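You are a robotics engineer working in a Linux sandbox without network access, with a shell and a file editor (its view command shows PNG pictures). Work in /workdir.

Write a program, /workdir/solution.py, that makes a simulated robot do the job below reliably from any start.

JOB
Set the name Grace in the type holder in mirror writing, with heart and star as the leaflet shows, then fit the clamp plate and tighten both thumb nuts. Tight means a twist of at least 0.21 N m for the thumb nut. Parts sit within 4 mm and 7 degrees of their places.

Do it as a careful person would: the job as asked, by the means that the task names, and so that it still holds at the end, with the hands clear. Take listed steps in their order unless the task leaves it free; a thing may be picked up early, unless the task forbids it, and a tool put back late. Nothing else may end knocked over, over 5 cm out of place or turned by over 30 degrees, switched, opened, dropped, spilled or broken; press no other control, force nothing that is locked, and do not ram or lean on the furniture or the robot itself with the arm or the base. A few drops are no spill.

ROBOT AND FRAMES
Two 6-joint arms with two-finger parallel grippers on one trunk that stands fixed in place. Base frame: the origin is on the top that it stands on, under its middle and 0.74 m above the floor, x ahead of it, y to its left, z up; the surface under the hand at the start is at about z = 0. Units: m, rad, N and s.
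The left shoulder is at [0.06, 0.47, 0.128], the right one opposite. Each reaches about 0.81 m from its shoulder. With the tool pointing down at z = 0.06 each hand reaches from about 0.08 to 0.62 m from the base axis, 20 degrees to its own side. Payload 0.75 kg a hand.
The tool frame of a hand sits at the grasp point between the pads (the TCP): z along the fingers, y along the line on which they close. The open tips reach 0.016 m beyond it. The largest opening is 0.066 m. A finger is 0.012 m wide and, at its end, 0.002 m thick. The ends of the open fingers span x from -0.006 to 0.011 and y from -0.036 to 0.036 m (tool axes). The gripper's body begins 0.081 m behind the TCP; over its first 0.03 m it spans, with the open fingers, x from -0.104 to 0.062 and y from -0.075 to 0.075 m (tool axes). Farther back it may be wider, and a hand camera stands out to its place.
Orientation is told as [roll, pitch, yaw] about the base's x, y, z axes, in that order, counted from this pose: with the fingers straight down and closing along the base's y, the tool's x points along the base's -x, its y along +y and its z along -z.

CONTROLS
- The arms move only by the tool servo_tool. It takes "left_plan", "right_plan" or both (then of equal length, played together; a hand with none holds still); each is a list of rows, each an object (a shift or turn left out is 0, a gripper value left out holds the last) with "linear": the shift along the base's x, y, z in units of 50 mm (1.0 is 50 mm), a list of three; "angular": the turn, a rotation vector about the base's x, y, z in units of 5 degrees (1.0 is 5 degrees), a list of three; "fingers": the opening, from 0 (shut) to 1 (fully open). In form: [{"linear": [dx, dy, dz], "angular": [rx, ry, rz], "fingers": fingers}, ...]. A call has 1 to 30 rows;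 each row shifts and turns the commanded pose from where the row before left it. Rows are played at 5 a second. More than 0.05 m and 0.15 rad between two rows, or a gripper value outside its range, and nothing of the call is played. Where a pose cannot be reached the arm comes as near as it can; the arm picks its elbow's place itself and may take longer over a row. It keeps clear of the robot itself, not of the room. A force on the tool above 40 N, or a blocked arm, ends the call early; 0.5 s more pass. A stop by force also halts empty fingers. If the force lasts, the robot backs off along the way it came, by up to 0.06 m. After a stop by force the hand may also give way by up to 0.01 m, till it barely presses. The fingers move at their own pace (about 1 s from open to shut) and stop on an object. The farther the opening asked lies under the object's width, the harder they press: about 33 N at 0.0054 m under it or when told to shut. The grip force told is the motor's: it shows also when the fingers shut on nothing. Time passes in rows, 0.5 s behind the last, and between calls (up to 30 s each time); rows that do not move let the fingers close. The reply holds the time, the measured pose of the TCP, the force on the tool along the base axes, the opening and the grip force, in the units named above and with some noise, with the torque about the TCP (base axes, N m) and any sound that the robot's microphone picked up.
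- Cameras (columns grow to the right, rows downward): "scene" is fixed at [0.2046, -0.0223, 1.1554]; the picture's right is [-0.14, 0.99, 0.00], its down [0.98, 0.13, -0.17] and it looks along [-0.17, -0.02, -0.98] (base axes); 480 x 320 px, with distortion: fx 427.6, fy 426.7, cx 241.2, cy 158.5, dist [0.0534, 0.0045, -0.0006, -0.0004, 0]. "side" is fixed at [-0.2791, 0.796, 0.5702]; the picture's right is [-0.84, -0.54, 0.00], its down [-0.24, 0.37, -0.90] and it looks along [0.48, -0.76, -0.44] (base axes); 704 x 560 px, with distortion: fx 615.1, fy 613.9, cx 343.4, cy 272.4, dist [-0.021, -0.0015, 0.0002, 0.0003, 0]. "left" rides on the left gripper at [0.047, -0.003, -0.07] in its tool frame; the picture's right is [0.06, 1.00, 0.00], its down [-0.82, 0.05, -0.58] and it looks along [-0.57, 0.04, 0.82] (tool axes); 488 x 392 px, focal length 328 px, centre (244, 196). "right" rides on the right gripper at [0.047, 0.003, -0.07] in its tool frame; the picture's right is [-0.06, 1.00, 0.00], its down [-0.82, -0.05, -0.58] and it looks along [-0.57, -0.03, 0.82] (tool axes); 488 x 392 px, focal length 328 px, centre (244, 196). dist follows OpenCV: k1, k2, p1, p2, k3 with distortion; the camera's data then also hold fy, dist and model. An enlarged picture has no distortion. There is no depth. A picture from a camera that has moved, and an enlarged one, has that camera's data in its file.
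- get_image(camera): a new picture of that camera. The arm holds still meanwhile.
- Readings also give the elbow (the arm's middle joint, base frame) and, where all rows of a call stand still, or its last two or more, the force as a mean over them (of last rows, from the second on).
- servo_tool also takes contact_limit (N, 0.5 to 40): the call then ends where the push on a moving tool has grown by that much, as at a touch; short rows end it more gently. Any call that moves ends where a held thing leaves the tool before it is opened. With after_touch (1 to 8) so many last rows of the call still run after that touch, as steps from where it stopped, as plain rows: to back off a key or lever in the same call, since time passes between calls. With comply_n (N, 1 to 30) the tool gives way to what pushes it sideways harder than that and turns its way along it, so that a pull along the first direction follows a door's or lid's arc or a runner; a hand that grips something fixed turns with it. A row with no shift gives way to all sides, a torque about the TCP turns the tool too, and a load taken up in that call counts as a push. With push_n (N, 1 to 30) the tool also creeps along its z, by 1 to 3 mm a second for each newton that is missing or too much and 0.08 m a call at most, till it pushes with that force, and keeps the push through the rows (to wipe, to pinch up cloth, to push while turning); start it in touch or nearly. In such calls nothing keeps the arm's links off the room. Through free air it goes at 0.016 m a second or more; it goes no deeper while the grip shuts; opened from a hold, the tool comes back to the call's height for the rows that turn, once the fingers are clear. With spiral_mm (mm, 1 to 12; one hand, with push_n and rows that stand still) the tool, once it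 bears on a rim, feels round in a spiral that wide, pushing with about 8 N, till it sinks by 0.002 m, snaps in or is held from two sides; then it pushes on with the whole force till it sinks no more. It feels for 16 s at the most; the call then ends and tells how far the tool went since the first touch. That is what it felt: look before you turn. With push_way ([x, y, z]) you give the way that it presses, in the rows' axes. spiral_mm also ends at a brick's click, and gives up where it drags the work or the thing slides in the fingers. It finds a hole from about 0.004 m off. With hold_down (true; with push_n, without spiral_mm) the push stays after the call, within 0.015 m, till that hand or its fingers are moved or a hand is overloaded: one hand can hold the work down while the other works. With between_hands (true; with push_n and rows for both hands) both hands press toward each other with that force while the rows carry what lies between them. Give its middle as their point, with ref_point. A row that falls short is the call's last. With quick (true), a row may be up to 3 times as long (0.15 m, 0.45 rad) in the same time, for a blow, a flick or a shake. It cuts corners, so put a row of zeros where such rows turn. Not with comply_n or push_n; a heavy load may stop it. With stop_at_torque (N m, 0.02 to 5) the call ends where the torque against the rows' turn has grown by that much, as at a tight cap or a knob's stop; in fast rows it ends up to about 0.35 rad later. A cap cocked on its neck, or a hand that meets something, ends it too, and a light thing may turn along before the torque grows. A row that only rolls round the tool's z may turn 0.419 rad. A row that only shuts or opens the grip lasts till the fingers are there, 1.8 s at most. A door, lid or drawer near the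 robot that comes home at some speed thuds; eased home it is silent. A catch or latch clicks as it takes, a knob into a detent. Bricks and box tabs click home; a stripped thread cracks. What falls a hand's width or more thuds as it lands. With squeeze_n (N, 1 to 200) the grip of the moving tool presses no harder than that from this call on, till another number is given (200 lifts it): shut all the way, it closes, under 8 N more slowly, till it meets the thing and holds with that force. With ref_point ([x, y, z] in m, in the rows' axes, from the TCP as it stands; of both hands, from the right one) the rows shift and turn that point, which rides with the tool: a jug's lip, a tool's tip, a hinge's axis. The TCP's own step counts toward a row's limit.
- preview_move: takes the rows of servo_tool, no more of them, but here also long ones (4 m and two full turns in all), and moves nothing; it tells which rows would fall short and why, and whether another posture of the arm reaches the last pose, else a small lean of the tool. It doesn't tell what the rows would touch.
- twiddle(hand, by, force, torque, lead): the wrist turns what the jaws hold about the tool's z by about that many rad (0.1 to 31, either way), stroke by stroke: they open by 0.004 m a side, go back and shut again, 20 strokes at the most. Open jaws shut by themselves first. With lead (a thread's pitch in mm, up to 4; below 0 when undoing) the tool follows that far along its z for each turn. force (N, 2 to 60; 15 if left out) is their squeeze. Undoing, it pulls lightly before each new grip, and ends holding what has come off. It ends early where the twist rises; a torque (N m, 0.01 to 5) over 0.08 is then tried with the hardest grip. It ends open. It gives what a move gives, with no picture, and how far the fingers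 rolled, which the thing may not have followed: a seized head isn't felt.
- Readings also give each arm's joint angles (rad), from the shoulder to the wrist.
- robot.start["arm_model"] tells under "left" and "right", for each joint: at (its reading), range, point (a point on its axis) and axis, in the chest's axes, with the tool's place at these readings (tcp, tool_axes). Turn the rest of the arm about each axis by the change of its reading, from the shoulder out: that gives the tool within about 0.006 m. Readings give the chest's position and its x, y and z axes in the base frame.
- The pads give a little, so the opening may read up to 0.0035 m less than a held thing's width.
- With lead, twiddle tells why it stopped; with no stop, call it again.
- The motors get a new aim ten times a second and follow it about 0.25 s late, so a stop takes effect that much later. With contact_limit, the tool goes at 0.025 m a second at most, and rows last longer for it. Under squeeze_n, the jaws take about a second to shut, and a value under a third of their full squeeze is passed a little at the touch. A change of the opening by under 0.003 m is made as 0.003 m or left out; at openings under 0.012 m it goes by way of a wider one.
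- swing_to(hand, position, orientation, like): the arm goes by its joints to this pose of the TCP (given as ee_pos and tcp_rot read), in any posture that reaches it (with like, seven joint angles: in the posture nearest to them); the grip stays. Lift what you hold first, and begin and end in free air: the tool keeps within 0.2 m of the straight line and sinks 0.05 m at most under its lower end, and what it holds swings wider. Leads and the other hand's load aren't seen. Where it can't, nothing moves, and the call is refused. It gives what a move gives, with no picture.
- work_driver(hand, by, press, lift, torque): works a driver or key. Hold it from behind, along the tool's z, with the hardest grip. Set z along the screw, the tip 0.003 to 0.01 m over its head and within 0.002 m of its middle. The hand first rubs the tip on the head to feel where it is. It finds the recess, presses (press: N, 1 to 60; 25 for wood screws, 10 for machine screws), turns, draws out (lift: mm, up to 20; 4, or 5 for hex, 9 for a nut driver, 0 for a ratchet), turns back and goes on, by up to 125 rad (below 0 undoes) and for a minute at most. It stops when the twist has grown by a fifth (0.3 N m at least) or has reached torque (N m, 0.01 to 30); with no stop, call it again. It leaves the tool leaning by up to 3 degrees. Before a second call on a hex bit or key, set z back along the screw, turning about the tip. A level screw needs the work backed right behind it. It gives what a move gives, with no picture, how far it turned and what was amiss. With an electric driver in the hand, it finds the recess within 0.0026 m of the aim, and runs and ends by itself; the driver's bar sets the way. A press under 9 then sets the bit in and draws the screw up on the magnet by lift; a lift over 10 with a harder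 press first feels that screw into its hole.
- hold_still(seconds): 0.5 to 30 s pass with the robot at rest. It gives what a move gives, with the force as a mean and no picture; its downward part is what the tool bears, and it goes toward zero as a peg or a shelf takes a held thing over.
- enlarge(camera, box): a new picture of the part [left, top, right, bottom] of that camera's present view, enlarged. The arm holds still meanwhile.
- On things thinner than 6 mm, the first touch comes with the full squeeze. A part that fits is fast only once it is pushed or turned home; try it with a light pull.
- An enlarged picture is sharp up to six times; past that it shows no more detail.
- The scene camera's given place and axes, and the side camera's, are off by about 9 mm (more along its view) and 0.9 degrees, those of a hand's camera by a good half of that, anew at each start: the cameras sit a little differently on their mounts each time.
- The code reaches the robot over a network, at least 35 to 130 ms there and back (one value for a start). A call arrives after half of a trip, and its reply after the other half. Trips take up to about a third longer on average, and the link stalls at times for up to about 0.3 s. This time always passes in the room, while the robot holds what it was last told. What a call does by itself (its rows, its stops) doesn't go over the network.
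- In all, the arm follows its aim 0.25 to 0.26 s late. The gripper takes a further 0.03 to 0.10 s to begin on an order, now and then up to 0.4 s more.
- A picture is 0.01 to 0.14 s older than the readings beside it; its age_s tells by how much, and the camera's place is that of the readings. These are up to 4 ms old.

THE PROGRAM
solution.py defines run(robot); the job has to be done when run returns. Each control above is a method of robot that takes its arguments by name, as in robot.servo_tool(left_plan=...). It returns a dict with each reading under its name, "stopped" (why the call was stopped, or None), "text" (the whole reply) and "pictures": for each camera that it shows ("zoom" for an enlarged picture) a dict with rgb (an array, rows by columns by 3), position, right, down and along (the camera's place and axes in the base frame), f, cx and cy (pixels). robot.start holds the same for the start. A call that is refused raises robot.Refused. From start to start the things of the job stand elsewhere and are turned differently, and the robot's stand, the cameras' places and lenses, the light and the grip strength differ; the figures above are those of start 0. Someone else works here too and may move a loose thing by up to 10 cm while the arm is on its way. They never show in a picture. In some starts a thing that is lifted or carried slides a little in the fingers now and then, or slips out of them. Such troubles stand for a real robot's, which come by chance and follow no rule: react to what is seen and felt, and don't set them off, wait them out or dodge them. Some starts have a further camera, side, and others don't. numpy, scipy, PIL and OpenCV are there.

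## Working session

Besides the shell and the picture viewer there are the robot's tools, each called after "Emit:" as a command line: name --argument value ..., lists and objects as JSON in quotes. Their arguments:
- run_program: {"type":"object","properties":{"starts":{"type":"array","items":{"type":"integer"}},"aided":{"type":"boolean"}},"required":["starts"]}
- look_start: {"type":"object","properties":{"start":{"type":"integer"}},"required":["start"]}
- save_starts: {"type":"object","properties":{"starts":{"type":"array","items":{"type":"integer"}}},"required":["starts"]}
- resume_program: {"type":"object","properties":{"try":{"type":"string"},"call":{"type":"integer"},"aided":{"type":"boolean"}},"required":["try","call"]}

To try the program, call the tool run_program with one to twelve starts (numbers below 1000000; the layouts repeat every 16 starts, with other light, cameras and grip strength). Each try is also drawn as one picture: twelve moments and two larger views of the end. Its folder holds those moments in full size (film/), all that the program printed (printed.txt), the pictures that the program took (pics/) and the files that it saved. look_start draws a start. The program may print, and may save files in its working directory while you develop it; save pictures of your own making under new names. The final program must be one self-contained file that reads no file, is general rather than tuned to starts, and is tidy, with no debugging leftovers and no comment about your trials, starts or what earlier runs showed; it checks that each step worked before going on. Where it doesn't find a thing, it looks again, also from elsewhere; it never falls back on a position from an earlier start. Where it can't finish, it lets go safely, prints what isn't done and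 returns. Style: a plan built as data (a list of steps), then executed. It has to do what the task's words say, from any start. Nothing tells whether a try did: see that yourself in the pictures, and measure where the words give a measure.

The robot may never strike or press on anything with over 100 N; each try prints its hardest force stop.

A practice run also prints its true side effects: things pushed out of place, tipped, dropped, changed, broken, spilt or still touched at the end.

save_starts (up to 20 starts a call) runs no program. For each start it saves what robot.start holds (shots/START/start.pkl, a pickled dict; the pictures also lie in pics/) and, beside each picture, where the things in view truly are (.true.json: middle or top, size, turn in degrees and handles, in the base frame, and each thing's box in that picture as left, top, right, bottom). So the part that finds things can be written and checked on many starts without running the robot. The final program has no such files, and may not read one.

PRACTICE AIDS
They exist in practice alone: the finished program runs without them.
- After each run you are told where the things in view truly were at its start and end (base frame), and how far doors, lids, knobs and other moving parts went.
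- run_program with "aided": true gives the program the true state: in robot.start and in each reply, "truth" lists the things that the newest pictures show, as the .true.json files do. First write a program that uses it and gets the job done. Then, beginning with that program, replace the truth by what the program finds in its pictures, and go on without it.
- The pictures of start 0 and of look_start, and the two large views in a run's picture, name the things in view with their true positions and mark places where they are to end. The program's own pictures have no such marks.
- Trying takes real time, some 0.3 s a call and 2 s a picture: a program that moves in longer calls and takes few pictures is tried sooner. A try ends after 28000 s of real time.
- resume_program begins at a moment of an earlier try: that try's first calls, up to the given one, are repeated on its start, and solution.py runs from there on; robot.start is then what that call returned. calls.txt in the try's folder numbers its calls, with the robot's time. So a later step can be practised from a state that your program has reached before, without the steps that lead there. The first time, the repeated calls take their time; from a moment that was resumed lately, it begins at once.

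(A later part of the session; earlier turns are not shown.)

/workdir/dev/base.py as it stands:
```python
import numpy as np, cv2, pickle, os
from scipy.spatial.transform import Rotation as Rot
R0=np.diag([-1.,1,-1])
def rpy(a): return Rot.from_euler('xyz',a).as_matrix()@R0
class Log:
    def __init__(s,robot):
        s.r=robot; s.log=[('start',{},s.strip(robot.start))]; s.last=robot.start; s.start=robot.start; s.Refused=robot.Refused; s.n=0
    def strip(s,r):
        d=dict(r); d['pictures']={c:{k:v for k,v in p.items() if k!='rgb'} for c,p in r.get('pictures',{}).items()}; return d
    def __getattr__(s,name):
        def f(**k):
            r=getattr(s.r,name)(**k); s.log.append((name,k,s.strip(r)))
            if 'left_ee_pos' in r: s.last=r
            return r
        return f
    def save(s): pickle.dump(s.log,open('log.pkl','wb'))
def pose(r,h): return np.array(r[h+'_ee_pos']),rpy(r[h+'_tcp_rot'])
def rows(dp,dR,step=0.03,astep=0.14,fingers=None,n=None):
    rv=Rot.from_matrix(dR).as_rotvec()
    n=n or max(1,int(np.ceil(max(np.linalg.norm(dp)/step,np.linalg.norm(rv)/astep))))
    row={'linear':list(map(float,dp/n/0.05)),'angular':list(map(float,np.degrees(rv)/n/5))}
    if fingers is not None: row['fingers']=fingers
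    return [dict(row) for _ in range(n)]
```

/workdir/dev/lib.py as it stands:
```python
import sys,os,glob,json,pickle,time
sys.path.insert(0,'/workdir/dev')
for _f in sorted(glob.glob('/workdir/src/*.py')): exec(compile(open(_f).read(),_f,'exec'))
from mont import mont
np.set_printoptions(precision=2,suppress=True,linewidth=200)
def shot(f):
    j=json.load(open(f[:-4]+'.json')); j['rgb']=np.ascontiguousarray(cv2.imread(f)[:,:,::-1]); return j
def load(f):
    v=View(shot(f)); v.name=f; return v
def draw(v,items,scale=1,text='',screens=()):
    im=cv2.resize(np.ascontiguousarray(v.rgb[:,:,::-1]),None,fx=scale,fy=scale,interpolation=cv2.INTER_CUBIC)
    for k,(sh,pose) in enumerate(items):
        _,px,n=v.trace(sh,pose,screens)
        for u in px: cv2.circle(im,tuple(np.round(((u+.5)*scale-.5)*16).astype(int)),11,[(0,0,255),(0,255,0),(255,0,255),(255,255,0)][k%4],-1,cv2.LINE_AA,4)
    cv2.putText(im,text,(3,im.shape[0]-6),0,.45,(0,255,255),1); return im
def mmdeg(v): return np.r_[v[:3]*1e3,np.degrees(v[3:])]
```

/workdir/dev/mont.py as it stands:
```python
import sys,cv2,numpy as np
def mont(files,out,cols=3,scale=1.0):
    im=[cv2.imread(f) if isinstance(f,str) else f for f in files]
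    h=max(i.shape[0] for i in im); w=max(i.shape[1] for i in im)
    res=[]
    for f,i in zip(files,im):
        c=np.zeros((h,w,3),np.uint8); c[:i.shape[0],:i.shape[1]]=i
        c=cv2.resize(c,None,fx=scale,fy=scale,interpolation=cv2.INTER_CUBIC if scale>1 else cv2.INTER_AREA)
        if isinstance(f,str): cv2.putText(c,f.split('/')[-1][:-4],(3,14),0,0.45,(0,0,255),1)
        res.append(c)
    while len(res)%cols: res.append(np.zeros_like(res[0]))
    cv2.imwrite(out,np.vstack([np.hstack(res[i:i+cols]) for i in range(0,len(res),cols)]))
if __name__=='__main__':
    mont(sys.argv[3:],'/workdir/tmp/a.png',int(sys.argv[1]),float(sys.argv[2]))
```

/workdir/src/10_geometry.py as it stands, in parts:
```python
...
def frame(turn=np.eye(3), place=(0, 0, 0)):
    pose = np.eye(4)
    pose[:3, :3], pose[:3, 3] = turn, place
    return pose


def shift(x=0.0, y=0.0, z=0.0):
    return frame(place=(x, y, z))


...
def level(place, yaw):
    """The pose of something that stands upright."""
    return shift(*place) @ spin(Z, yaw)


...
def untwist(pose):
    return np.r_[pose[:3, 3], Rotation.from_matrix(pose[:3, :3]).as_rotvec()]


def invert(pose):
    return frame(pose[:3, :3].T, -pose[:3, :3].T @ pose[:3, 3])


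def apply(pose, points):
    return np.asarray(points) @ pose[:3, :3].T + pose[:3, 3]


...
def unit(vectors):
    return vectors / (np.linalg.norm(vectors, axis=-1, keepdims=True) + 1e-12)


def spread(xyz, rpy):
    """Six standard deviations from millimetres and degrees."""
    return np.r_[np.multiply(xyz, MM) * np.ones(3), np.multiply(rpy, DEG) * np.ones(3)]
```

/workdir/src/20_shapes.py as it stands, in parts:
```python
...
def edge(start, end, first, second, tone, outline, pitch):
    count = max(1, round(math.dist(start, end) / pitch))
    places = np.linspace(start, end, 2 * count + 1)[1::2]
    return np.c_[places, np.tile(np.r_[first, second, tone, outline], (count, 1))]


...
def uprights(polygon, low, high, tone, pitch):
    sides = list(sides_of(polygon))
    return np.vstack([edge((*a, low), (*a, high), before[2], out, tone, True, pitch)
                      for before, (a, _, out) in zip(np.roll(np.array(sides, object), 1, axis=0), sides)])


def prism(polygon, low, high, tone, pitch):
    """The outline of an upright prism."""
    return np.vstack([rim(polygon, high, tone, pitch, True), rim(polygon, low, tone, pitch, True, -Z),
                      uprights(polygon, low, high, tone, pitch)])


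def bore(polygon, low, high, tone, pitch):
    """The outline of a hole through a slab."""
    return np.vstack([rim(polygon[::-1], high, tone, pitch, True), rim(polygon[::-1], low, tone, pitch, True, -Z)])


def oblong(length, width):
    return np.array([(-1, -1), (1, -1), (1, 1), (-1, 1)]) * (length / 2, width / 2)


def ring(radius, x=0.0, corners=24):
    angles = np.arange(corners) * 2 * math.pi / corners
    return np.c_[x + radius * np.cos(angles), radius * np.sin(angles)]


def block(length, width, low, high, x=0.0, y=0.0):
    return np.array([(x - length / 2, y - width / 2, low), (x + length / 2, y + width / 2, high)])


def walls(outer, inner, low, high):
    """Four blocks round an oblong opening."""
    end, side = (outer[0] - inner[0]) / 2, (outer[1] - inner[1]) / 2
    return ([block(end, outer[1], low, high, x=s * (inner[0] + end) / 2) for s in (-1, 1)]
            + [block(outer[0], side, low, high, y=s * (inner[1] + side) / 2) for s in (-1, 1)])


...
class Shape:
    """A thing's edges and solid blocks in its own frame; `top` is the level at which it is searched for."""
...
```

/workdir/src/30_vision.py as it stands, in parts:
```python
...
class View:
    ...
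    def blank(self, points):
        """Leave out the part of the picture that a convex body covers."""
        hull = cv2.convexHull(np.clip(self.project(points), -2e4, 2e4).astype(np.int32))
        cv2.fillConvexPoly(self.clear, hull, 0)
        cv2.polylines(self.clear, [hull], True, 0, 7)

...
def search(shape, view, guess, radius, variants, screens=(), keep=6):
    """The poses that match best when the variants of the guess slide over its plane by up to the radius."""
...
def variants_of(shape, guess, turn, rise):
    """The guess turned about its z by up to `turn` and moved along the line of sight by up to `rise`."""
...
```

```bash
cd /workdir && cat > dev/lay.py <<'EOF'
import json,glob,sys
def truth(s):
    T={}
    for f in glob.glob(f'/workdir/shots/{s}/pics/*.true.json'):
        for t in json.load(open(f))['things']:
            L=T.setdefault(t['name'],[])
            if t.get('centre') not in [x.get('centre') for x in L]: L.append(t)
    return T
if __name__=='__main__':
  for s in range(36):
    T=truth(s)
    f=lambda n:' '.join('(%.3f,%.3f,%.3f|%s,%s)'%(*t['centre'],t.get('yaw'),t.get('tilt')) for t in T.get(n,[]))
    g=lambda n:' '.join('(%.3f,%.3f)'%(*t['centre'][:2],) for t in T.get(n,[]))
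    print(s,'H',g('type holder'),'C',g('type case'),[t['yaw'] for t in T.get('type case',[])],'P',f('clamp plate'),'R',g('plate rest'),[t['yaw'] for t in T.get('plate rest',[])],'N',g('thumb nut'),'L',g('leaflet'))
  print(T.keys())
EOF
python3 dev/lay.py
```

```text
0 H  C (0.117,0.207) [-64.0] P (-0.099,-0.104,0.003|4.0,0) R (0.210,-0.270) [-90.0] N (0.219,0.017) (-0.035,-0.212) L (0.361,-0.172)
1 H (0.300,-0.263) C (0.293,0.090) [-94.0] P (0.430,-0.334,0.016|63.0,0) R (0.432,-0.247) [-97.0] N (0.209,-0.381) (0.137,-0.309) L (0.632,-0.190)
2 H (0.300,-0.163) C (0.199,0.176) [-66.0] P (0.436,-0.331,0.011|-69.0,25) R (0.409,-0.288) [-78.0] N (0.225,-0.171) (0.390,-0.143) L (0.628,-0.167)
3 H (0.250,-0.213) C (0.250,0.135) [-118.0] P (0.339,-0.271,0.017|-101.0,0) R (0.339,-0.271) [-101.0] N (0.131,-0.365) (0.423,-0.184) L (0.569,-0.225)
4 H (0.250,-0.213) C (0.181,0.154) [-83.0] P (0.327,-0.387,0.011|-89.0,25) R (0.360,-0.320) [-90.0] N (0.176,-0.331) (0.374,-0.129) L (0.579,-0.151)
5 H (0.150,-0.213) C (0.220,0.126) [-103.0] P (0.291,-0.335,0.016|-76.0,0) R (0.302,-0.249) [-87.0] N (0.038,-0.320) (0.231,-0.166) L (0.474,-0.148)
6 H (0.250,-0.213) C (0.281,0.114) [-111.0] P (0.354,-0.367,0.016|103.0,17) R (0.333,-0.337) [-97.0] N (0.086,-0.197) (0.424,-0.107) L (0.566,-0.262)
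7 H (0.300,-0.263) C (0.275,0.121) [-104.0] P (0.379,-0.292,0.011|87.0,25) R (0.410,-0.370) [-90.0] N (0.203,-0.265) (0.123,-0.281) L (0.592,-0.203)
8 H (0.200,-0.263) C (0.303,0.075) [-86.0] P (0.295,-0.481,0.016|-99.0,0) R (0.291,-0.386) [-86.0] N (0.285,-0.187) (0.085,-0.224) L (0.515,-0.171)
9 H (0.300,-0.263) C (0.218,0.115) [-54.0] P (0.405,-0.259,0.011|-97.0,25) R (0.383,-0.300) [-92.0] N (0.188,-0.453) (0.203,-0.348) L (0.619,-0.259)
10 H (0.300,-0.263) C (0.227,0.113) [-61.0] P (0.410,-0.135,0.003|-85.0,0) R (0.410,-0.370) [-90.0] N (0.148,-0.370) (0.485,-0.223) L (0.641,-0.137)
11 H (0.300,-0.263) C (0.304,0.061) [-74.0] P (0.431,-0.305,0.011|-96.0,25) R (0.410,-0.431) [-79.0] N (0.157,-0.206) (0.385,-0.109) L (0.641,-0.137)
12 H (0.200,-0.263) C (0.225,0.123) [-112.0] P (0.349,-0.218,0.012|80.0,5) R (0.310,-0.370) [-90.0] N (0.103,-0.179) (0.263,-0.166) L (0.544,-0.234)
13 H (0.300,-0.263) C (0.250,0.071) [-59.0] P (0.433,-0.333,0.016|76.0,0) R (0.454,-0.314) [-91.0] N (0.207,-0.167) (0.204,-0.456) L (0.614,-0.282)
14 H (0.300,-0.263) C (0.228,0.063) [-88.0] P (0.427,-0.072,0.003|95.0,0) R (0.410,-0.370) [-90.0] N (0.122,-0.114) (0.132,-0.359) L (0.627,-0.191)
15 H (0.250,-0.213) C (0.191,0.122) [-54.0] P (0.371,-0.339,0.016|-77.0,6) R (0.380,-0.262) [-97.0] N (0.308,-0.179) (0.168,-0.321) L (0.567,-0.140)
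16 H  C (0.117,0.207) [-64.0] P (-0.099,-0.104,0.003|4.0,0) R (0.210,-0.270) [-90.0] N (0.219,0.017) (-0.035,-0.212) L (0.361,-0.172)
17 H (0.300,-0.263) C (0.293,0.090) [-94.0] P (0.430,-0.334,0.016|63.0,0) R (0.432,-0.247) [-97.0] N (0.209,-0.381) (0.137,-0.309) L (0.632,-0.190)
18 H (0.300,-0.163) C (0.199,0.176) [-66.0] P (0.436,-0.331,0.011|-69.0,25) R (0.409,-0.288) [-78.0] N (0.225,-0.171) (0.390,-0.143) L (0.628,-0.167)
19 H (0.250,-0.213) C (0.250,0.135) [-118.0] P (0.339,-0.271,0.017|-101.0,0) R (0.339,-0.271) [-101.0] N (0.131,-0.365) (0.423,-0.184) L (0.569,-0.225)
20 H (0.250,-0.213) C (0.181,0.154) [-83.0] P (0.327,-0.387,0.011|-89.0,25) R (0.360,-0.320) [-90.0] N (0.176,-0.331) (0.374,-0.129) L (0.579,-0.151)
21 H (0.150,-0.213) C (0.220,0.126) [-103.0] P (0.291,-0.335,0.016|-76.0,0) R (0.302,-0.249) [-87.0] N (0.038,-0.320) (0.231,-0.166) L (0.474,-0.148)
22 H (0.250,-0.213) C (0.281,0.114) [-111.0] P (0.354,-0.367,0.016|103.0,17) R (0.333,-0.337) [-97.0] N (0.086,-0.197) (0.424,-0.107) L (0.566,-0.262)
23 H (0.300,-0.263) C (0.275,0.121) [-104.0] P (0.379,-0.292,0.011|87.0,25) R (0.410,-0.370) [-90.0] N (0.203,-0.265) (0.123,-0.281) L (0.592,-0.203)
24 H (0.200,-0.263) C (0.303,0.075) [-86.0] P (0.295,-0.481,0.016|-99.0,0) R (0.291,-0.386) [-86.0] N (0.285,-0.187) (0.085,-0.224) L (0.515,-0.171)
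25 H (0.300,-0.263) C (0.218,0.115) [-54.0] P (0.405,-0.259,0.011|-97.0,25) R (0.383,-0.300) [-92.0] N (0.188,-0.453) (0.203,-0.348) L (0.619,-0.259)
26 H (0.300,-0.263) C (0.227,0.113) [-61.0] P (0.410,-0.135,0.003|-85.0,0) R (0.410,-0.370) [-90.0] N (0.148,-0.370) (0.485,-0.223) L (0.641,-0.137)
27 H (0.300,-0.263) C (0.304,0.061) [-74.0] P (0.431,-0.305,0.011|-96.0,25) R (0.410,-0.431) [-79.0] N (0.157,-0.206) (0.385,-0.109) L (0.641,-0.137)
28 H (0.200,-0.263) C (0.225,0.123) [-112.0] P (0.349,-0.218,0.012|80.0,5) R (0.310,-0.370) [-90.0] N (0.103,-0.179) (0.263,-0.166) L (0.544,-0.234)
29 H (0.300,-0.263) C (0.250,0.071) [-59.0] P (0.433,-0.333,0.016|76.0,0) R (0.454,-0.314) [-91.0] N (0.207,-0.167) (0.204,-0.456) L (0.614,-0.282)
30 H (0.300,-0.263) C (0.228,0.063) [-88.0] P (0.427,-0.072,0.003|95.0,0) R (0.410,-0.370) [-90.0] N (0.122,-0.114) (0.132,-0.359) L (0.627,-0.191)
31 H (0.250,-0.213) C (0.191,0.122) [-54.0] P (0.371,-0.339,0.016|-77.0,6) R (0.380,-0.262) [-97.0] N (0.308,-0.179) (0.168,-0.321) L (0.567,-0.140)
32 H  C (0.117,0.207) [-64.0] P (-0.099,-0.104,0.003|4.0,0) R (0.210,-0.270) [-90.0] N (0.219,0.017) (-0.035,-0.212) L (0.361,-0.172)
33 H (0.300,-0.263) C (0.293,0.090) [-94.0] P (0.430,-0.334,0.016|63.0,0) R (0.432,-0.247) [-97.0] N (0.209,-0.381) (0.137,-0.309) L (0.632,-0.190)
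34 H (0.300,-0.163) C (0.199,0.176) [-66.0] P (0.436,-0.331,0.011|-69.0,25) R (0.409,-0.288) [-78.0] N (0.225,-0.171) (0.390,-0.143) L (0.628,-0.167)
35 H (0.250,-0.213) C (0.250,0.135) [-118.0] P (0.339,-0.271,0.017|-101.0,0) R (0.339,-0.271) [-101.0] N (0.131,-0.365) (0.423,-0.184) L (0.569,-0.225)
dict_keys(['star type', 'letter e type', 'letter c type', 'letter a type', 'letter r type', 'letter g type', 'heart type', 'clamp plate', 'thumb nut', 'letter b type', 'type holder', 'type case', 'letter k type', 'plate rest', 'leaflet'])
```

```bash
cd /workdir && python3 - <<'EOF'
import pickle,numpy as np,textwrap
GL,XX=pickle.load(open('tmp/glyphs.pkl','rb'))
out=[]
for n,ps in GL.items():
    a=np.vstack(ps)*1e3; lo,hi=a.min(0),a.max(0)
    if n in 'ABC': k=16.38/(hi-lo)[1]; c=(lo+hi)/2
    else: k=1; c=np.array([(lo+hi)[0]/2,0.03 if n in('heart','star') else (lo+hi)[1]/2])
    area=lambda p:np.sum(p[:,0]*np.roll(p[:,1],-1)-p[:,1]*np.roll(p[:,0],-1))/2
    ps=sorted(ps,key=lambda p:-abs(area(p))); txt=[]
    for i,p in enumerate(ps):
        if (area(p)>0)!=(i==0): p=p[::-1]
        q=np.round((p*1e3-c)*k*10).astype(int)
        q=q[np.linalg.norm(q-np.roll(q,1,0),axis=1)>2.5]
        txt.append(' '.join('%d,%d'%tuple(x) for x in q))
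    s=' / '.join(txt); L=textwrap.wrap(s,100)
    head='    "%s": '%n
    out.append(head+('\n'+' '*len(head)).join('"%s%s"'%(l,' ' if j<len(L)-1 else '') for j,l in enumerate(L))+',')
open('tmp/glyphs.txt','w').write('\n'.join(out)); print('\n'.join(out))
EOF
```

```text
    "A": "-16,82 -68,-67 -70,-69 -80,-72 -80,-81 -16,-82 -13,-79 -15,-72 -31,-69 -17,-30 -15,-28 37,-28 40,-29 "
         "52,-69 34,-72 34,-82 42,-82 80,-82 80,-72 69,-69 68,-66 16,81 / 10,54 13,51 33,-10 34,-14 -10,-14 "
         "-12,-12",
    "B": "66,82 -18,82 -36,77 -46,70 -51,64 -55,52 -55,33 -46,16 -30,6 -43,3 -58,-6 -65,-21 -66,-35 -64,-51 "
         "-59,-61 -49,-72 -36,-78 -16,-82 66,-80 66,-74 65,-71 50,-68 48,66 49,69 65,72 66,75 / 13,-2 15,-8 "
         "15,-65 11,-67 -17,-67 -25,-60 -30,-50 -32,-29 -29,-17 -24,-9 -13,-2 / -10,67 -1,68 14,68 15,14 13,12 "
         "-4,12 -11,14 -16,18 -20,26 -21,43 -19,59",
    "C": "-64,75 -67,71 -67,38 -65,35 -56,35 -54,59 -39,66 -17,69 0,66 12,60 21,50 28,33 30,17 31,-10 28,-31 "
         "21,-49 8,-62 -6,-68 -29,-68 -50,-61 -55,-56 -59,-32 -61,-30 -69,-31 -69,-71 -54,-76 -35,-80 -4,-82 "
         "21,-77 41,-67 59,-48 69,-20 69,9 66,27 62,41 53,56 37,71 10,81 -25,82",
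    "E": "-54,81 -54,43 -52,40 -45,40 -41,65 -38,67 9,68 12,66 12,9 -22,9 -26,25 -35,26 -36,-24 -26,-24 -23,-7 "
         "10,-6 12,-65 10,-68 -45,-67 -47,-64 -53,-36 -62,-36 -61,-80 -59,-82 61,-82 62,-78 62,-72 45,-69 "
         "45,67 62,72 62,80 60,82",
    "G": "-57,73 -57,70 -58,36 -48,36 -45,55 -42,59 -22,68 1,69 15,65 22,60 29,53 36,37 40,18 40,-11 35,-38 "
         "25,-56 13,-65 0,-68 -14,-68 -28,-64 -28,-22 -28,-19 -12,-16 -10,-14 -11,-7 -76,-6 -76,-16 -62,-19 "
         "-62,-71 -34,-79 5,-82 29,-78 50,-67 65,-49 73,-30 75,-14 76,3 73,26 68,41 59,57 40,73 17,81 0,82 "
         "-25,81",
    "K": "82,80 11,82 11,75 13,72 28,69 30,7 -33,68 -22,73 -22,81 -70,81 -70,72 -54,70 -15,31 -7,22 -69,-68 "
         "-82,-72 -82,-81 -35,-82 11,-13 18,-4 30,-15 29,-67 9,-72 9,-82 82,-82 82,-72 65,-69 64,-65 63,68 "
         "66,69 82,72",
    "R": "73,82 -6,82 -24,77 -39,68 -47,54 -50,40 -49,22 -42,3 -24,-10 -58,-69 -73,-72 -73,-81 -29,-82 5,-17 "
         "8,-13 21,-12 24,-14 24,-67 22,-69 7,-72 6,-80 9,-82 72,-82 72,-72 57,-69 56,67 58,69 72,72 / -8,65 "
         "3,68 22,68 24,66 24,3 21,1 -2,2 -10,7 -15,13 -18,29 -18,47 -15,58",
    "heart": "55,82 33,82 29,81 10,69 0,51 -2,53 -11,69 -30,82 -55,81 -71,69 -77,63 -85,38 -76,10 -57,-14 -12,-59 "
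             "0,-79 13,-57 56,-15 77,9 85,39 77,65",
    "star": "-89,20 -87,17 -40,-21 -56,-83 0,-50 55,-82 56,-79 41,-21 89,18 25,25 1,81 -2,78 -25,25",
```

```bash
cd /workdir && cat runs/007_start14/solution.py | tail -32; python3 - <<'EOF'
import pickle
L=pickle.load(open('runs/007_start14/log.pkl','rb'))
print(len(L)); print([ (i,l[0]) for i,l in enumerate(L[:14])]); print(L[7][2].keys()); print(L[7][2]['text']); print(L[6][2]['text']); print(L[0][2]['arm_model'])
EOF
```

```text
        if r['stopped']: print('STOP',r['stopped'])
        return r
    def go(s,h,p,a,**k): return s.send(h,np.array(p,float),rpy(np.radians(a)),**k)
    def look(s,h,t,yaw,lean,dist,up=0.3):
        # lean: camera ray's angle from vertical
        R=Rot.from_euler('z',yaw,degrees=True).as_matrix()@Rot.from_euler('y',-(lean-(35-np.degrees(up))),degrees=True).as_matrix()@R0
        d=Rot.from_euler('z',yaw,degrees=True).apply([np.sin(np.radians(lean)),0,-np.cos(np.radians(lean))])
        p=np.array(t)-d*dist-R@CAM[h]
        hi=max(p[2],s.cmd[h][0][2],0.12)
        s.send(h,np.r_[s.cmd[h][0][:2],hi],s.cmd[h][1]); s.send(h,np.r_[p[:2],hi],R)
        r=s.send(h,p,R); r=s.rb.hold_still(seconds=0.5); print(h,np.round(p,3),'tip z',(p+R[:,2]*.016)[2].round(3),r[h+'_ee_pos'])
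    def shots(s,h,z=True):
        s.rb.get_image(camera=h)
        if z: s.rb.enlarge(camera=h,box=[142,14,346,178])
def run(robot):
    g=Rig(robot); rng=np.random.default_rng(1)
    T={t['name']:t for t in robot.start['truth']}
    H=np.array(T['type holder']['centre'])+[0,.0625,.002]
    g.go('left',[.3,.45,.2],[0,0,0])
    g.go('right',[H[0],H[1]+.03,.15],[0,0,90])
    g.go('right',[H[0],H[1]+.03,.1],[0,0,90]); r=g.rb.hold_still(seconds=1)
    K=g.K['right']; q0=K.ik(*g.cmd['right'],np.array(r['right_joint angles'])[J])
    seq=list(np.arange(0,.04,.0025))+list(np.arange(.04,-.04,-.0025))+list(np.arange(-.04,0.031,.0025))
    for i,a in enumerate(seq):
        g.send('right',*K.fk(q0+a*np.array([1,1,-1,1,1,1])))
        if i%3==0: g.rb.get_image(camera='right')
    for i in range(30):
        yaw=rng.choice([90,90,-90,0,45,135]) if i%5 else 90
        d=Rot.from_euler('z',yaw,degrees=True).apply([1,0,0]); z=rng.uniform(.09,.16)
        p=H+[0,rng.uniform(-.05,.05),0]-d*(z-.08)*.3; p[2]=z
        g.go('right',p,[rng.uniform(-10,10),rng.uniform(-10,10),yaw+rng.uniform(-10,10)]); g.rb.hold_still(seconds=.5); g.rb.get_image(camera='right')
    g.rb.save()
198
[(0, 'start'), (1, 'servo_tool'), (2, 'servo_tool'), (3, 'servo_tool'), (4, 'hold_still'), (5, 'servo_tool'), (6, 'get_image'), (7, 'servo_tool'), (8, 'servo_tool'), (9, 'servo_tool'), (10, 'get_image'), (11, 'servo_tool'), (12, 'servo_tool'), (13, 'servo_tool')]
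dict_keys(['stopped', 'text', 'time', 'left_ee_pos', 'left_tcp_rot', 'left_ft_force', 'left_ft_torque', 'left_gripper_width', 'left_gripper_force', 'left_joint angles', 'left_elbow', 'right_ee_pos', 'right_tcp_rot', 'right_ft_force', 'right_ft_torque', 'right_gripper_width', 'right_gripper_force', 'right_joint angles', 'right_elbow', "right joints allow a turn about the tool's z of", 'chest position', 'chest axes', 'truth', 'pictures'])
time: 10.1
left_ee_pos: [0.2998, 0.451, 0.2041]
left_tcp_rot: [-0.012, 0.009, 0.0]
left_ft_force: [2.0, -0.6, 0.2]
left_ft_torque: [-0.01, -0.08, 0.0]
left_gripper_width: 0.0659
left_gripper_force: 0.0
left_joint angles: [0.068, -0.382, 0.0, 2.035, 0.012, 1.497, 0.066]
left_elbow: [0.0041, 0.4742, 0.4288]
right_ee_pos: [0.2981, -0.1721, 0.1027]
right_tcp_rot: [0.016, -0.009, 1.569]
right_ft_force: [-1.5, -1.8, 0.3]
right_ft_torque: [0.11, -0.08, 0.02]
right_gripper_width: 0.0659
right_gripper_force: 0.0
right_joint angles: [0.887, 0.152, 0.0, 1.805, 0.019, 1.189, -0.689]
right_elbow: [0.1261, -0.3888, 0.416]
right joints allow a turn about the tool's z of: [3.665, -2.269]
chest position: [-0.0, 0.0, 0.128]
chest axes: [[1.0, 0.0, 0.0], [0.0, 1.0, 0.0], [0.0, 0.0, 1.0]]
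taken
{'left': {'at': [0.92188, 0.38467, 0.0, 1.06483, -0.00035, 1.70466, 0.92014], 'range': [[-3.05433, 3.05433], [-1.81514, 1.22173], [0.0, 0.0], [0.03491, 3.10669], [-3.05433, 3.05433], [-1.8326, 2.19911], [-3.05433, 3.05433]], 'point': [[0.06, 0.47, -0.048], [0.06, 0.47, 0.0], [0.06, 0.47, 0.0], [0.1614, 0.3363, 0.2558], [0.2814, 0.1781, 0.2799], [0.3414, 0.099, 0.292], [0.3406, 0.1001, 0.1873]], 'axis': [[0.0, 0.0, -1.0], [0.7968, 0.6043, 0.0], [0.0, 0.0, 0.0], [0.7968, 0.6043, 0.0], [-0.5999, 0.7909, -0.1209], [0.7967, 0.6043, 0.0003], [0.0073, -0.0102, 0.9999]], 'slides': [False, False, False, False, False, False, False], 'tcp': [0.34, 0.1011, 0.0923], 'tool_axes': [[-1.0, 0.0008, 0.0065], [0.0009, 0.9999, 0.0102], [-0.0065, 0.0102, -0.9999]]}, 'right': {'at': [0.68958, 0.05393, 0.0, 1.52699, 0.00349, 1.57097, 0.68714], 'range': [[-3.05433, 3.05433], [-1.81514, 1.22173], [0.0, 0.0], [0.03491, 3.10669], [-3.05433, 3.05433], [-1.8326, 2.19911], [-3.05433, 3.05433]], 'point': [[0.06, -0.47, -0.048], [0.06, -0.47, 0.0], [0.06, -0.47, 0.0], [0.1184, -0.4219, 0.2964], [0.2727, -0.2946, 0.2944], [0.3498, -0.231, 0.2934], [0.3487, -0.2314, 0.1886]], 'axis': [[0.0, 0.0, 1.0], [-0.6362, 0.7715, 0.0], [0.0, 0.0, 0.0], [-0.6362, 0.7715, 0.0], [0.7715, 0.6362, -0.0101], [-0.6362, 0.7715, 0.0035], [-0.0102, -0.0039, -0.9999]], 'slides': [False, False, False, False, False, False, False], 'tcp': [0.3478, -0.2318, 0.0936], 'tool_axes': [[-1.0, -0.0015, 0.0094], [-0.0016, 1.0, -0.0039], [-0.0094, -0.0039, -0.9999]]}}
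```

```bash
cd /workdir && { cat <<'EOF'


# ------------------------------------------------------------------ the parts

# Each type's face seen from above, in tenths of a millimetre: the outline, then its holes.
GLYPHS = {
EOF
cat tmp/glyphs.txt; cat <<'EOF'

}
TYPE_FOOT, TYPE_BODY, TYPE_SHOULDER, TYPE_NECK, TYPE_HEIGHT = np.multiply((26, 20.8, 7, 21.2, 23), MM)
HOLDER_SIZE, HOLDER_LEVEL = (231 * MM, 48.4 * MM), 26 * MM
SLOT_SIZE, SLOT_DEPTH = (127 * MM, 27.5 * MM), 8 * MM
STUD_OFFSET, STUD_RADIUS, STUD_HEIGHT = 97.5 * MM, 3 * MM, 16 * MM
PLATE_SIZE, PLATE_WINDOW, PLATE_HEIGHT = (231 * MM, 44 * MM), (129.7 * MM, 22.4 * MM), 5 * MM
NUT_RADIUS, NUT_WAIST, NUT_HEIGHT = 13.8 * MM, 7 * MM, 16 * MM
CASE_SIZE, CASE_FLOOR = (190 * MM, 170 * MM), 5 * MM
FINGER_TIP, FINGER_MIDDLE = 16.75 * MM, 2.9 * MM


def type_shape(glyph):
    """Origin under the foot, x along the row, y toward the top of the letter."""
    loops = [np.array([corner.split(",") for corner in loop.split()], float) * MM / 10 for loop in glyph.split("/")]
    width = np.ptp(loops[0][:, 0]) + 2.6 * MM
    foot, body = oblong(width, TYPE_FOOT), oblong(width, TYPE_BODY)
    feet = prism(foot, 0, TYPE_SHOULDER, BRASS, MM)
    edges = [rim(loop, TYPE_HEIGHT, -BRASS, MM) for loop in loops]
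    edges += [rim(oblong(width - 1.2 * MM, TYPE_BODY - 1.2 * MM), TYPE_NECK, INLAY, MM),
              uprights(body, TYPE_SHOULDER, TYPE_NECK, BRASS, MM),
              feet[(feet[:, 2] < TYPE_SHOULDER) | (abs(feet[:, 1]) > TYPE_BODY / 2)]]
    shape = Shape(edges, [block(width, TYPE_FOOT, 0, TYPE_SHOULDER), block(width, TYPE_BODY, 0, TYPE_NECK)],
                  TYPE_HEIGHT, 0.6 * MM)
    shape.width = width
    return shape


def holder_shape():
    """Origin in the middle of the top face, x toward the handle."""
    edges = [rim(oblong(*HOLDER_SIZE), 0, ANY, 2 * MM), rim(oblong(*SLOT_SIZE)[::-1], 0, ANY, 1.5 * MM)]
    for x in (-STUD_OFFSET, STUD_OFFSET):
        edges.append(uprights(ring(STUD_RADIUS, x), MM, STUD_HEIGHT - MM, ANY, MM))
    return Shape(edges, walls(HOLDER_SIZE, SLOT_SIZE, -20 * MM, 0), 0, 1.5 * MM)


def plate_shape():
    """Origin in the middle of the lower face, x along its length."""
    edges = [prism(oblong(*PLATE_SIZE), 0, PLATE_HEIGHT, DARK, 2 * MM),
             bore(oblong(*PLATE_WINDOW), 0, PLATE_HEIGHT, DARK, 2 * MM)]
    return Shape(edges, walls(PLATE_SIZE, PLATE_WINDOW, 0, PLATE_HEIGHT), PLATE_HEIGHT, 1.5 * MM)


def finger_shape(opening):
    """The outline of both fingers as their own camera sees it, in the tool's frame."""
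    eye, edges = np.array([47, 0, -70]) * MM, []
    for side in (-1, 1):
        for start, end, outward, pitch in (((7, 0, 16.75), (-1, 0, 16.75), -side * Y, 0.5),
                                           ((-3, 0.25, 14.3), (-24.2, 6.15, -44), -side * Y, 2),
                                           ((8.5, 4.2, 12.4), (14.1, 15.9, -15), X + Z, 1.5)):
            a, b = (np.multiply(point, (MM, side * MM, MM)) + side * opening / 2 * Y for point in (start, end))
            normal = unit(np.cross(b - a, eye - a))
            facing = np.cross(normal, unit(b - a))
            edges.append(edge(a, b, facing * np.sign(facing @ (eye - a)), normal * np.sign(normal @ outward),
                              DARK, False, pitch * MM))
    return Shape(edges)


def finger_bodies(opening):
    """Corners of the convex bodies that make up the fingers, in the tool's frame."""
    blade = [(7.9, 0, 17), (-2.1, 0, 17), (8.3, 3.8, 13.4), (-24, 6, -44), (18, 24, -34), (-24, 30, -44), (18, 6, -40)]
    root = [(x, y, z) for x in (-10, 28) for y in (5, 45) for z in (-37, -50)]
    return [np.multiply(body, (MM, side * MM, MM)) + side * opening / 2 * Y for side in (-1, 1) for body in (blade, root)]


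TYPES = {name: type_shape(glyph) for name, glyph in GLYPHS.items()}
HOLDER, PLATE = holder_shape(), plate_shape()
EOF
} > src/40_parts.py
cat > dev/t1.py <<'EOF'
from lib import *
N,_=pickle.load(open('tmp/f1.pkl','rb')); G,R=pickle.load(open('tmp/f3.pkl','rb'))
d='runs/006_start14/pics/'; ims=[]
for f,o in(('089_left',.0659),('094_left',.046),('098_left',.03),('103_left',.0199)):
    v=load(d+f+'.png'); T=R[14,'left']; ft=fit(finger_shape(o),[v],N['left'],spread((4,4,6),.35),start=T); print(ft.share,mmdeg(untwist(invert(T)@ft.pose)))
    im=draw(v,[(finger_shape(o),ft.pose)])
    for b in finger_bodies(o): v.blank(apply(T,b))
    im[v.clear==0,0]=200; ims.append(im)
mont(ims,'tmp/a.png',2,1.3)
EOF
python3 dev/t1.py
```

```text
0.9924812030075187 [ 0.04  0.01 -0.08 -0.01  0.12 -0.04]
1.0 [-0.01 -0.01 -0.01 -0.03  0.1  -0.05]
1.0 [-0.02 -0.03 -0.06 -0.05  0.08 -0.08]
1.0 [ 0.28 -0.07 -0.83 -0.07  0.11 -0.18]
```

View /workdir/tmp/a.png

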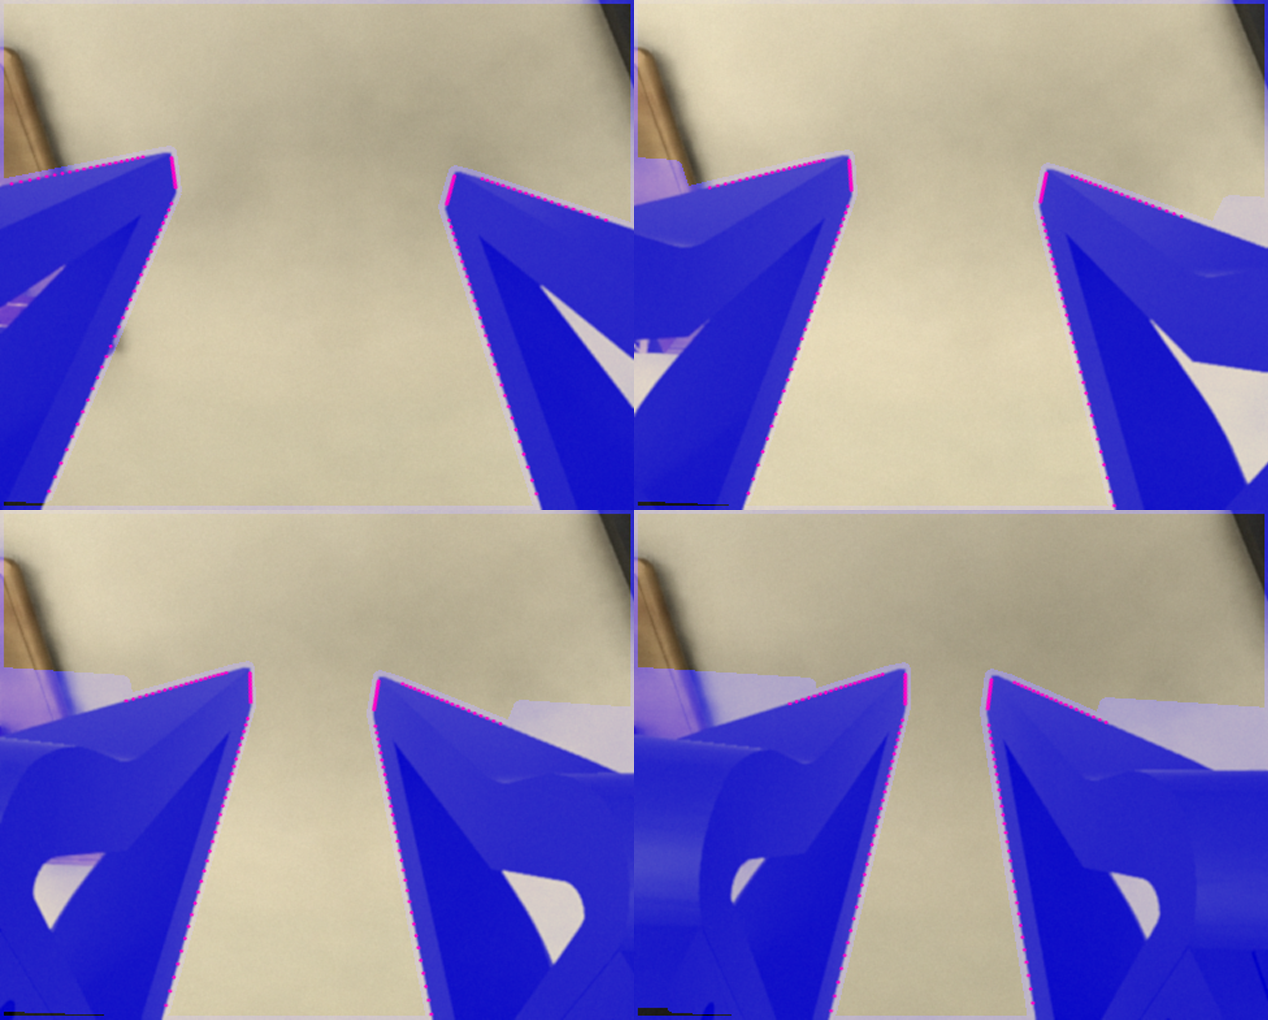

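```bash
cd /workdir && sed -i 's/for x in (-10, 28) for y in (5, 45)/for x in (-10, 23) for y in (5, 45)/' src/40_parts.py && cat > dev/t2.py <<'EOF'
from lib import *
import base
N,_=pickle.load(open('tmp/f1.pkl','rb')); G,R=pickle.load(open('tmp/f3.pkl','rb'))
def locate(shape,v,guess,radius,turn,rise,doubt,screens=()):
    c=search(shape,v,guess,radius,variants_of(shape,guess,turn,rise),screens,keep=4)
    fs=[fit(shape,[v],guess,doubt,screens,reach=4*shape.grain,start=p) for s,p in c]
    return max(fs,key=lambda f:f.count),fs
if __name__=='__main__':
  out={}
  for s,H in((14,(.3,-.2005)),(3,(.25,-.1505))):
    d=f'runs/007_start{s}/'; L=pickle.load(open(d+'log.pkl','rb')); ims=[]
    v=load(d+'pics/000_right.png'); E=max([fit(finger_shape(.0659),[v],N['right'],spread((4,4,6),.35),reach=7*MM,start=shift(*dd)@N['right']) for dd in[(0,0,0),(.006,0,0),(-.006,0,0),(0,.006,0),(0,-.006,0)]],key=lambda f:f.count); print(E.share,mmdeg(untwist(E.pose@invert(N['right'])))); E=E.pose
    W=level((*H,.026),-90*DEG); F=sorted(glob.glob(d+'pics/*_right.png'))[1:]; I=[l[2] for l in L if l[0]=='get_image']; out[s]=[]
    for f,r in zip(F,I):
        v=load(f); p,Rm=base.pose(r,'right'); T=frame(Rm,p)
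        for b in finger_bodies(.0659): v.blank(apply(E,b))
        g=E@invert(T)@W; t=time.time(); ft,fs=locate(HOLDER,v,g,.025,5*DEG,.01,spread(15,5)); ft=fit(HOLDER,[v],ft.pose,spread(15,5),reach=1.5*MM)
        true=W@invert(ft.pose)@E; sd=np.sqrt(np.diag(np.linalg.inv(ft.information+np.eye(6))))
        print(f[-13:-10],round(ft.share,2),ft.count,[g.count for g in fs],mmdeg(gap(T,true)),mmdeg(sd),round(time.time()-t,2))
        out[s].append((r,ft,true,W,E)); ims.append(draw(v,[(HOLDER,ft.pose)],text=f[-13:-10]))
    if s==14: mont(ims[-30:][:16],'tmp/a.png',4,.9)
  pickle.dump({s:[(r,tuple(ft),true,W,E) for r,ft,true,W,E in o] for s,o in out.items()},open('tmp/t2.pkl','wb'))
EOF
python3 dev/t2.py | awk 'NR<8 || NR>28' | head -75
```

```text
0.8596491228070176 [-4.38 -0.86 -8.18  0.    0.09  0.22]Traceback (most recent call last):
  File "/workdir/dev/t2.py", line 15, in <module>
    v=load(f); p,Rm=base.pose(r,'right'); T=frame(Rm,p)
                    ~~~~~~~~~^^^^^^^^^^^
  File "/workdir/dev/base.py", line 17, in pose
    def pose(r,h): return np.array(r[h+'_ee_pos']),rpy(r[h+'_tcp_rot'])
                                   ~^^^^^^^^^^^^^
KeyError: 'right_ee_pos'
```

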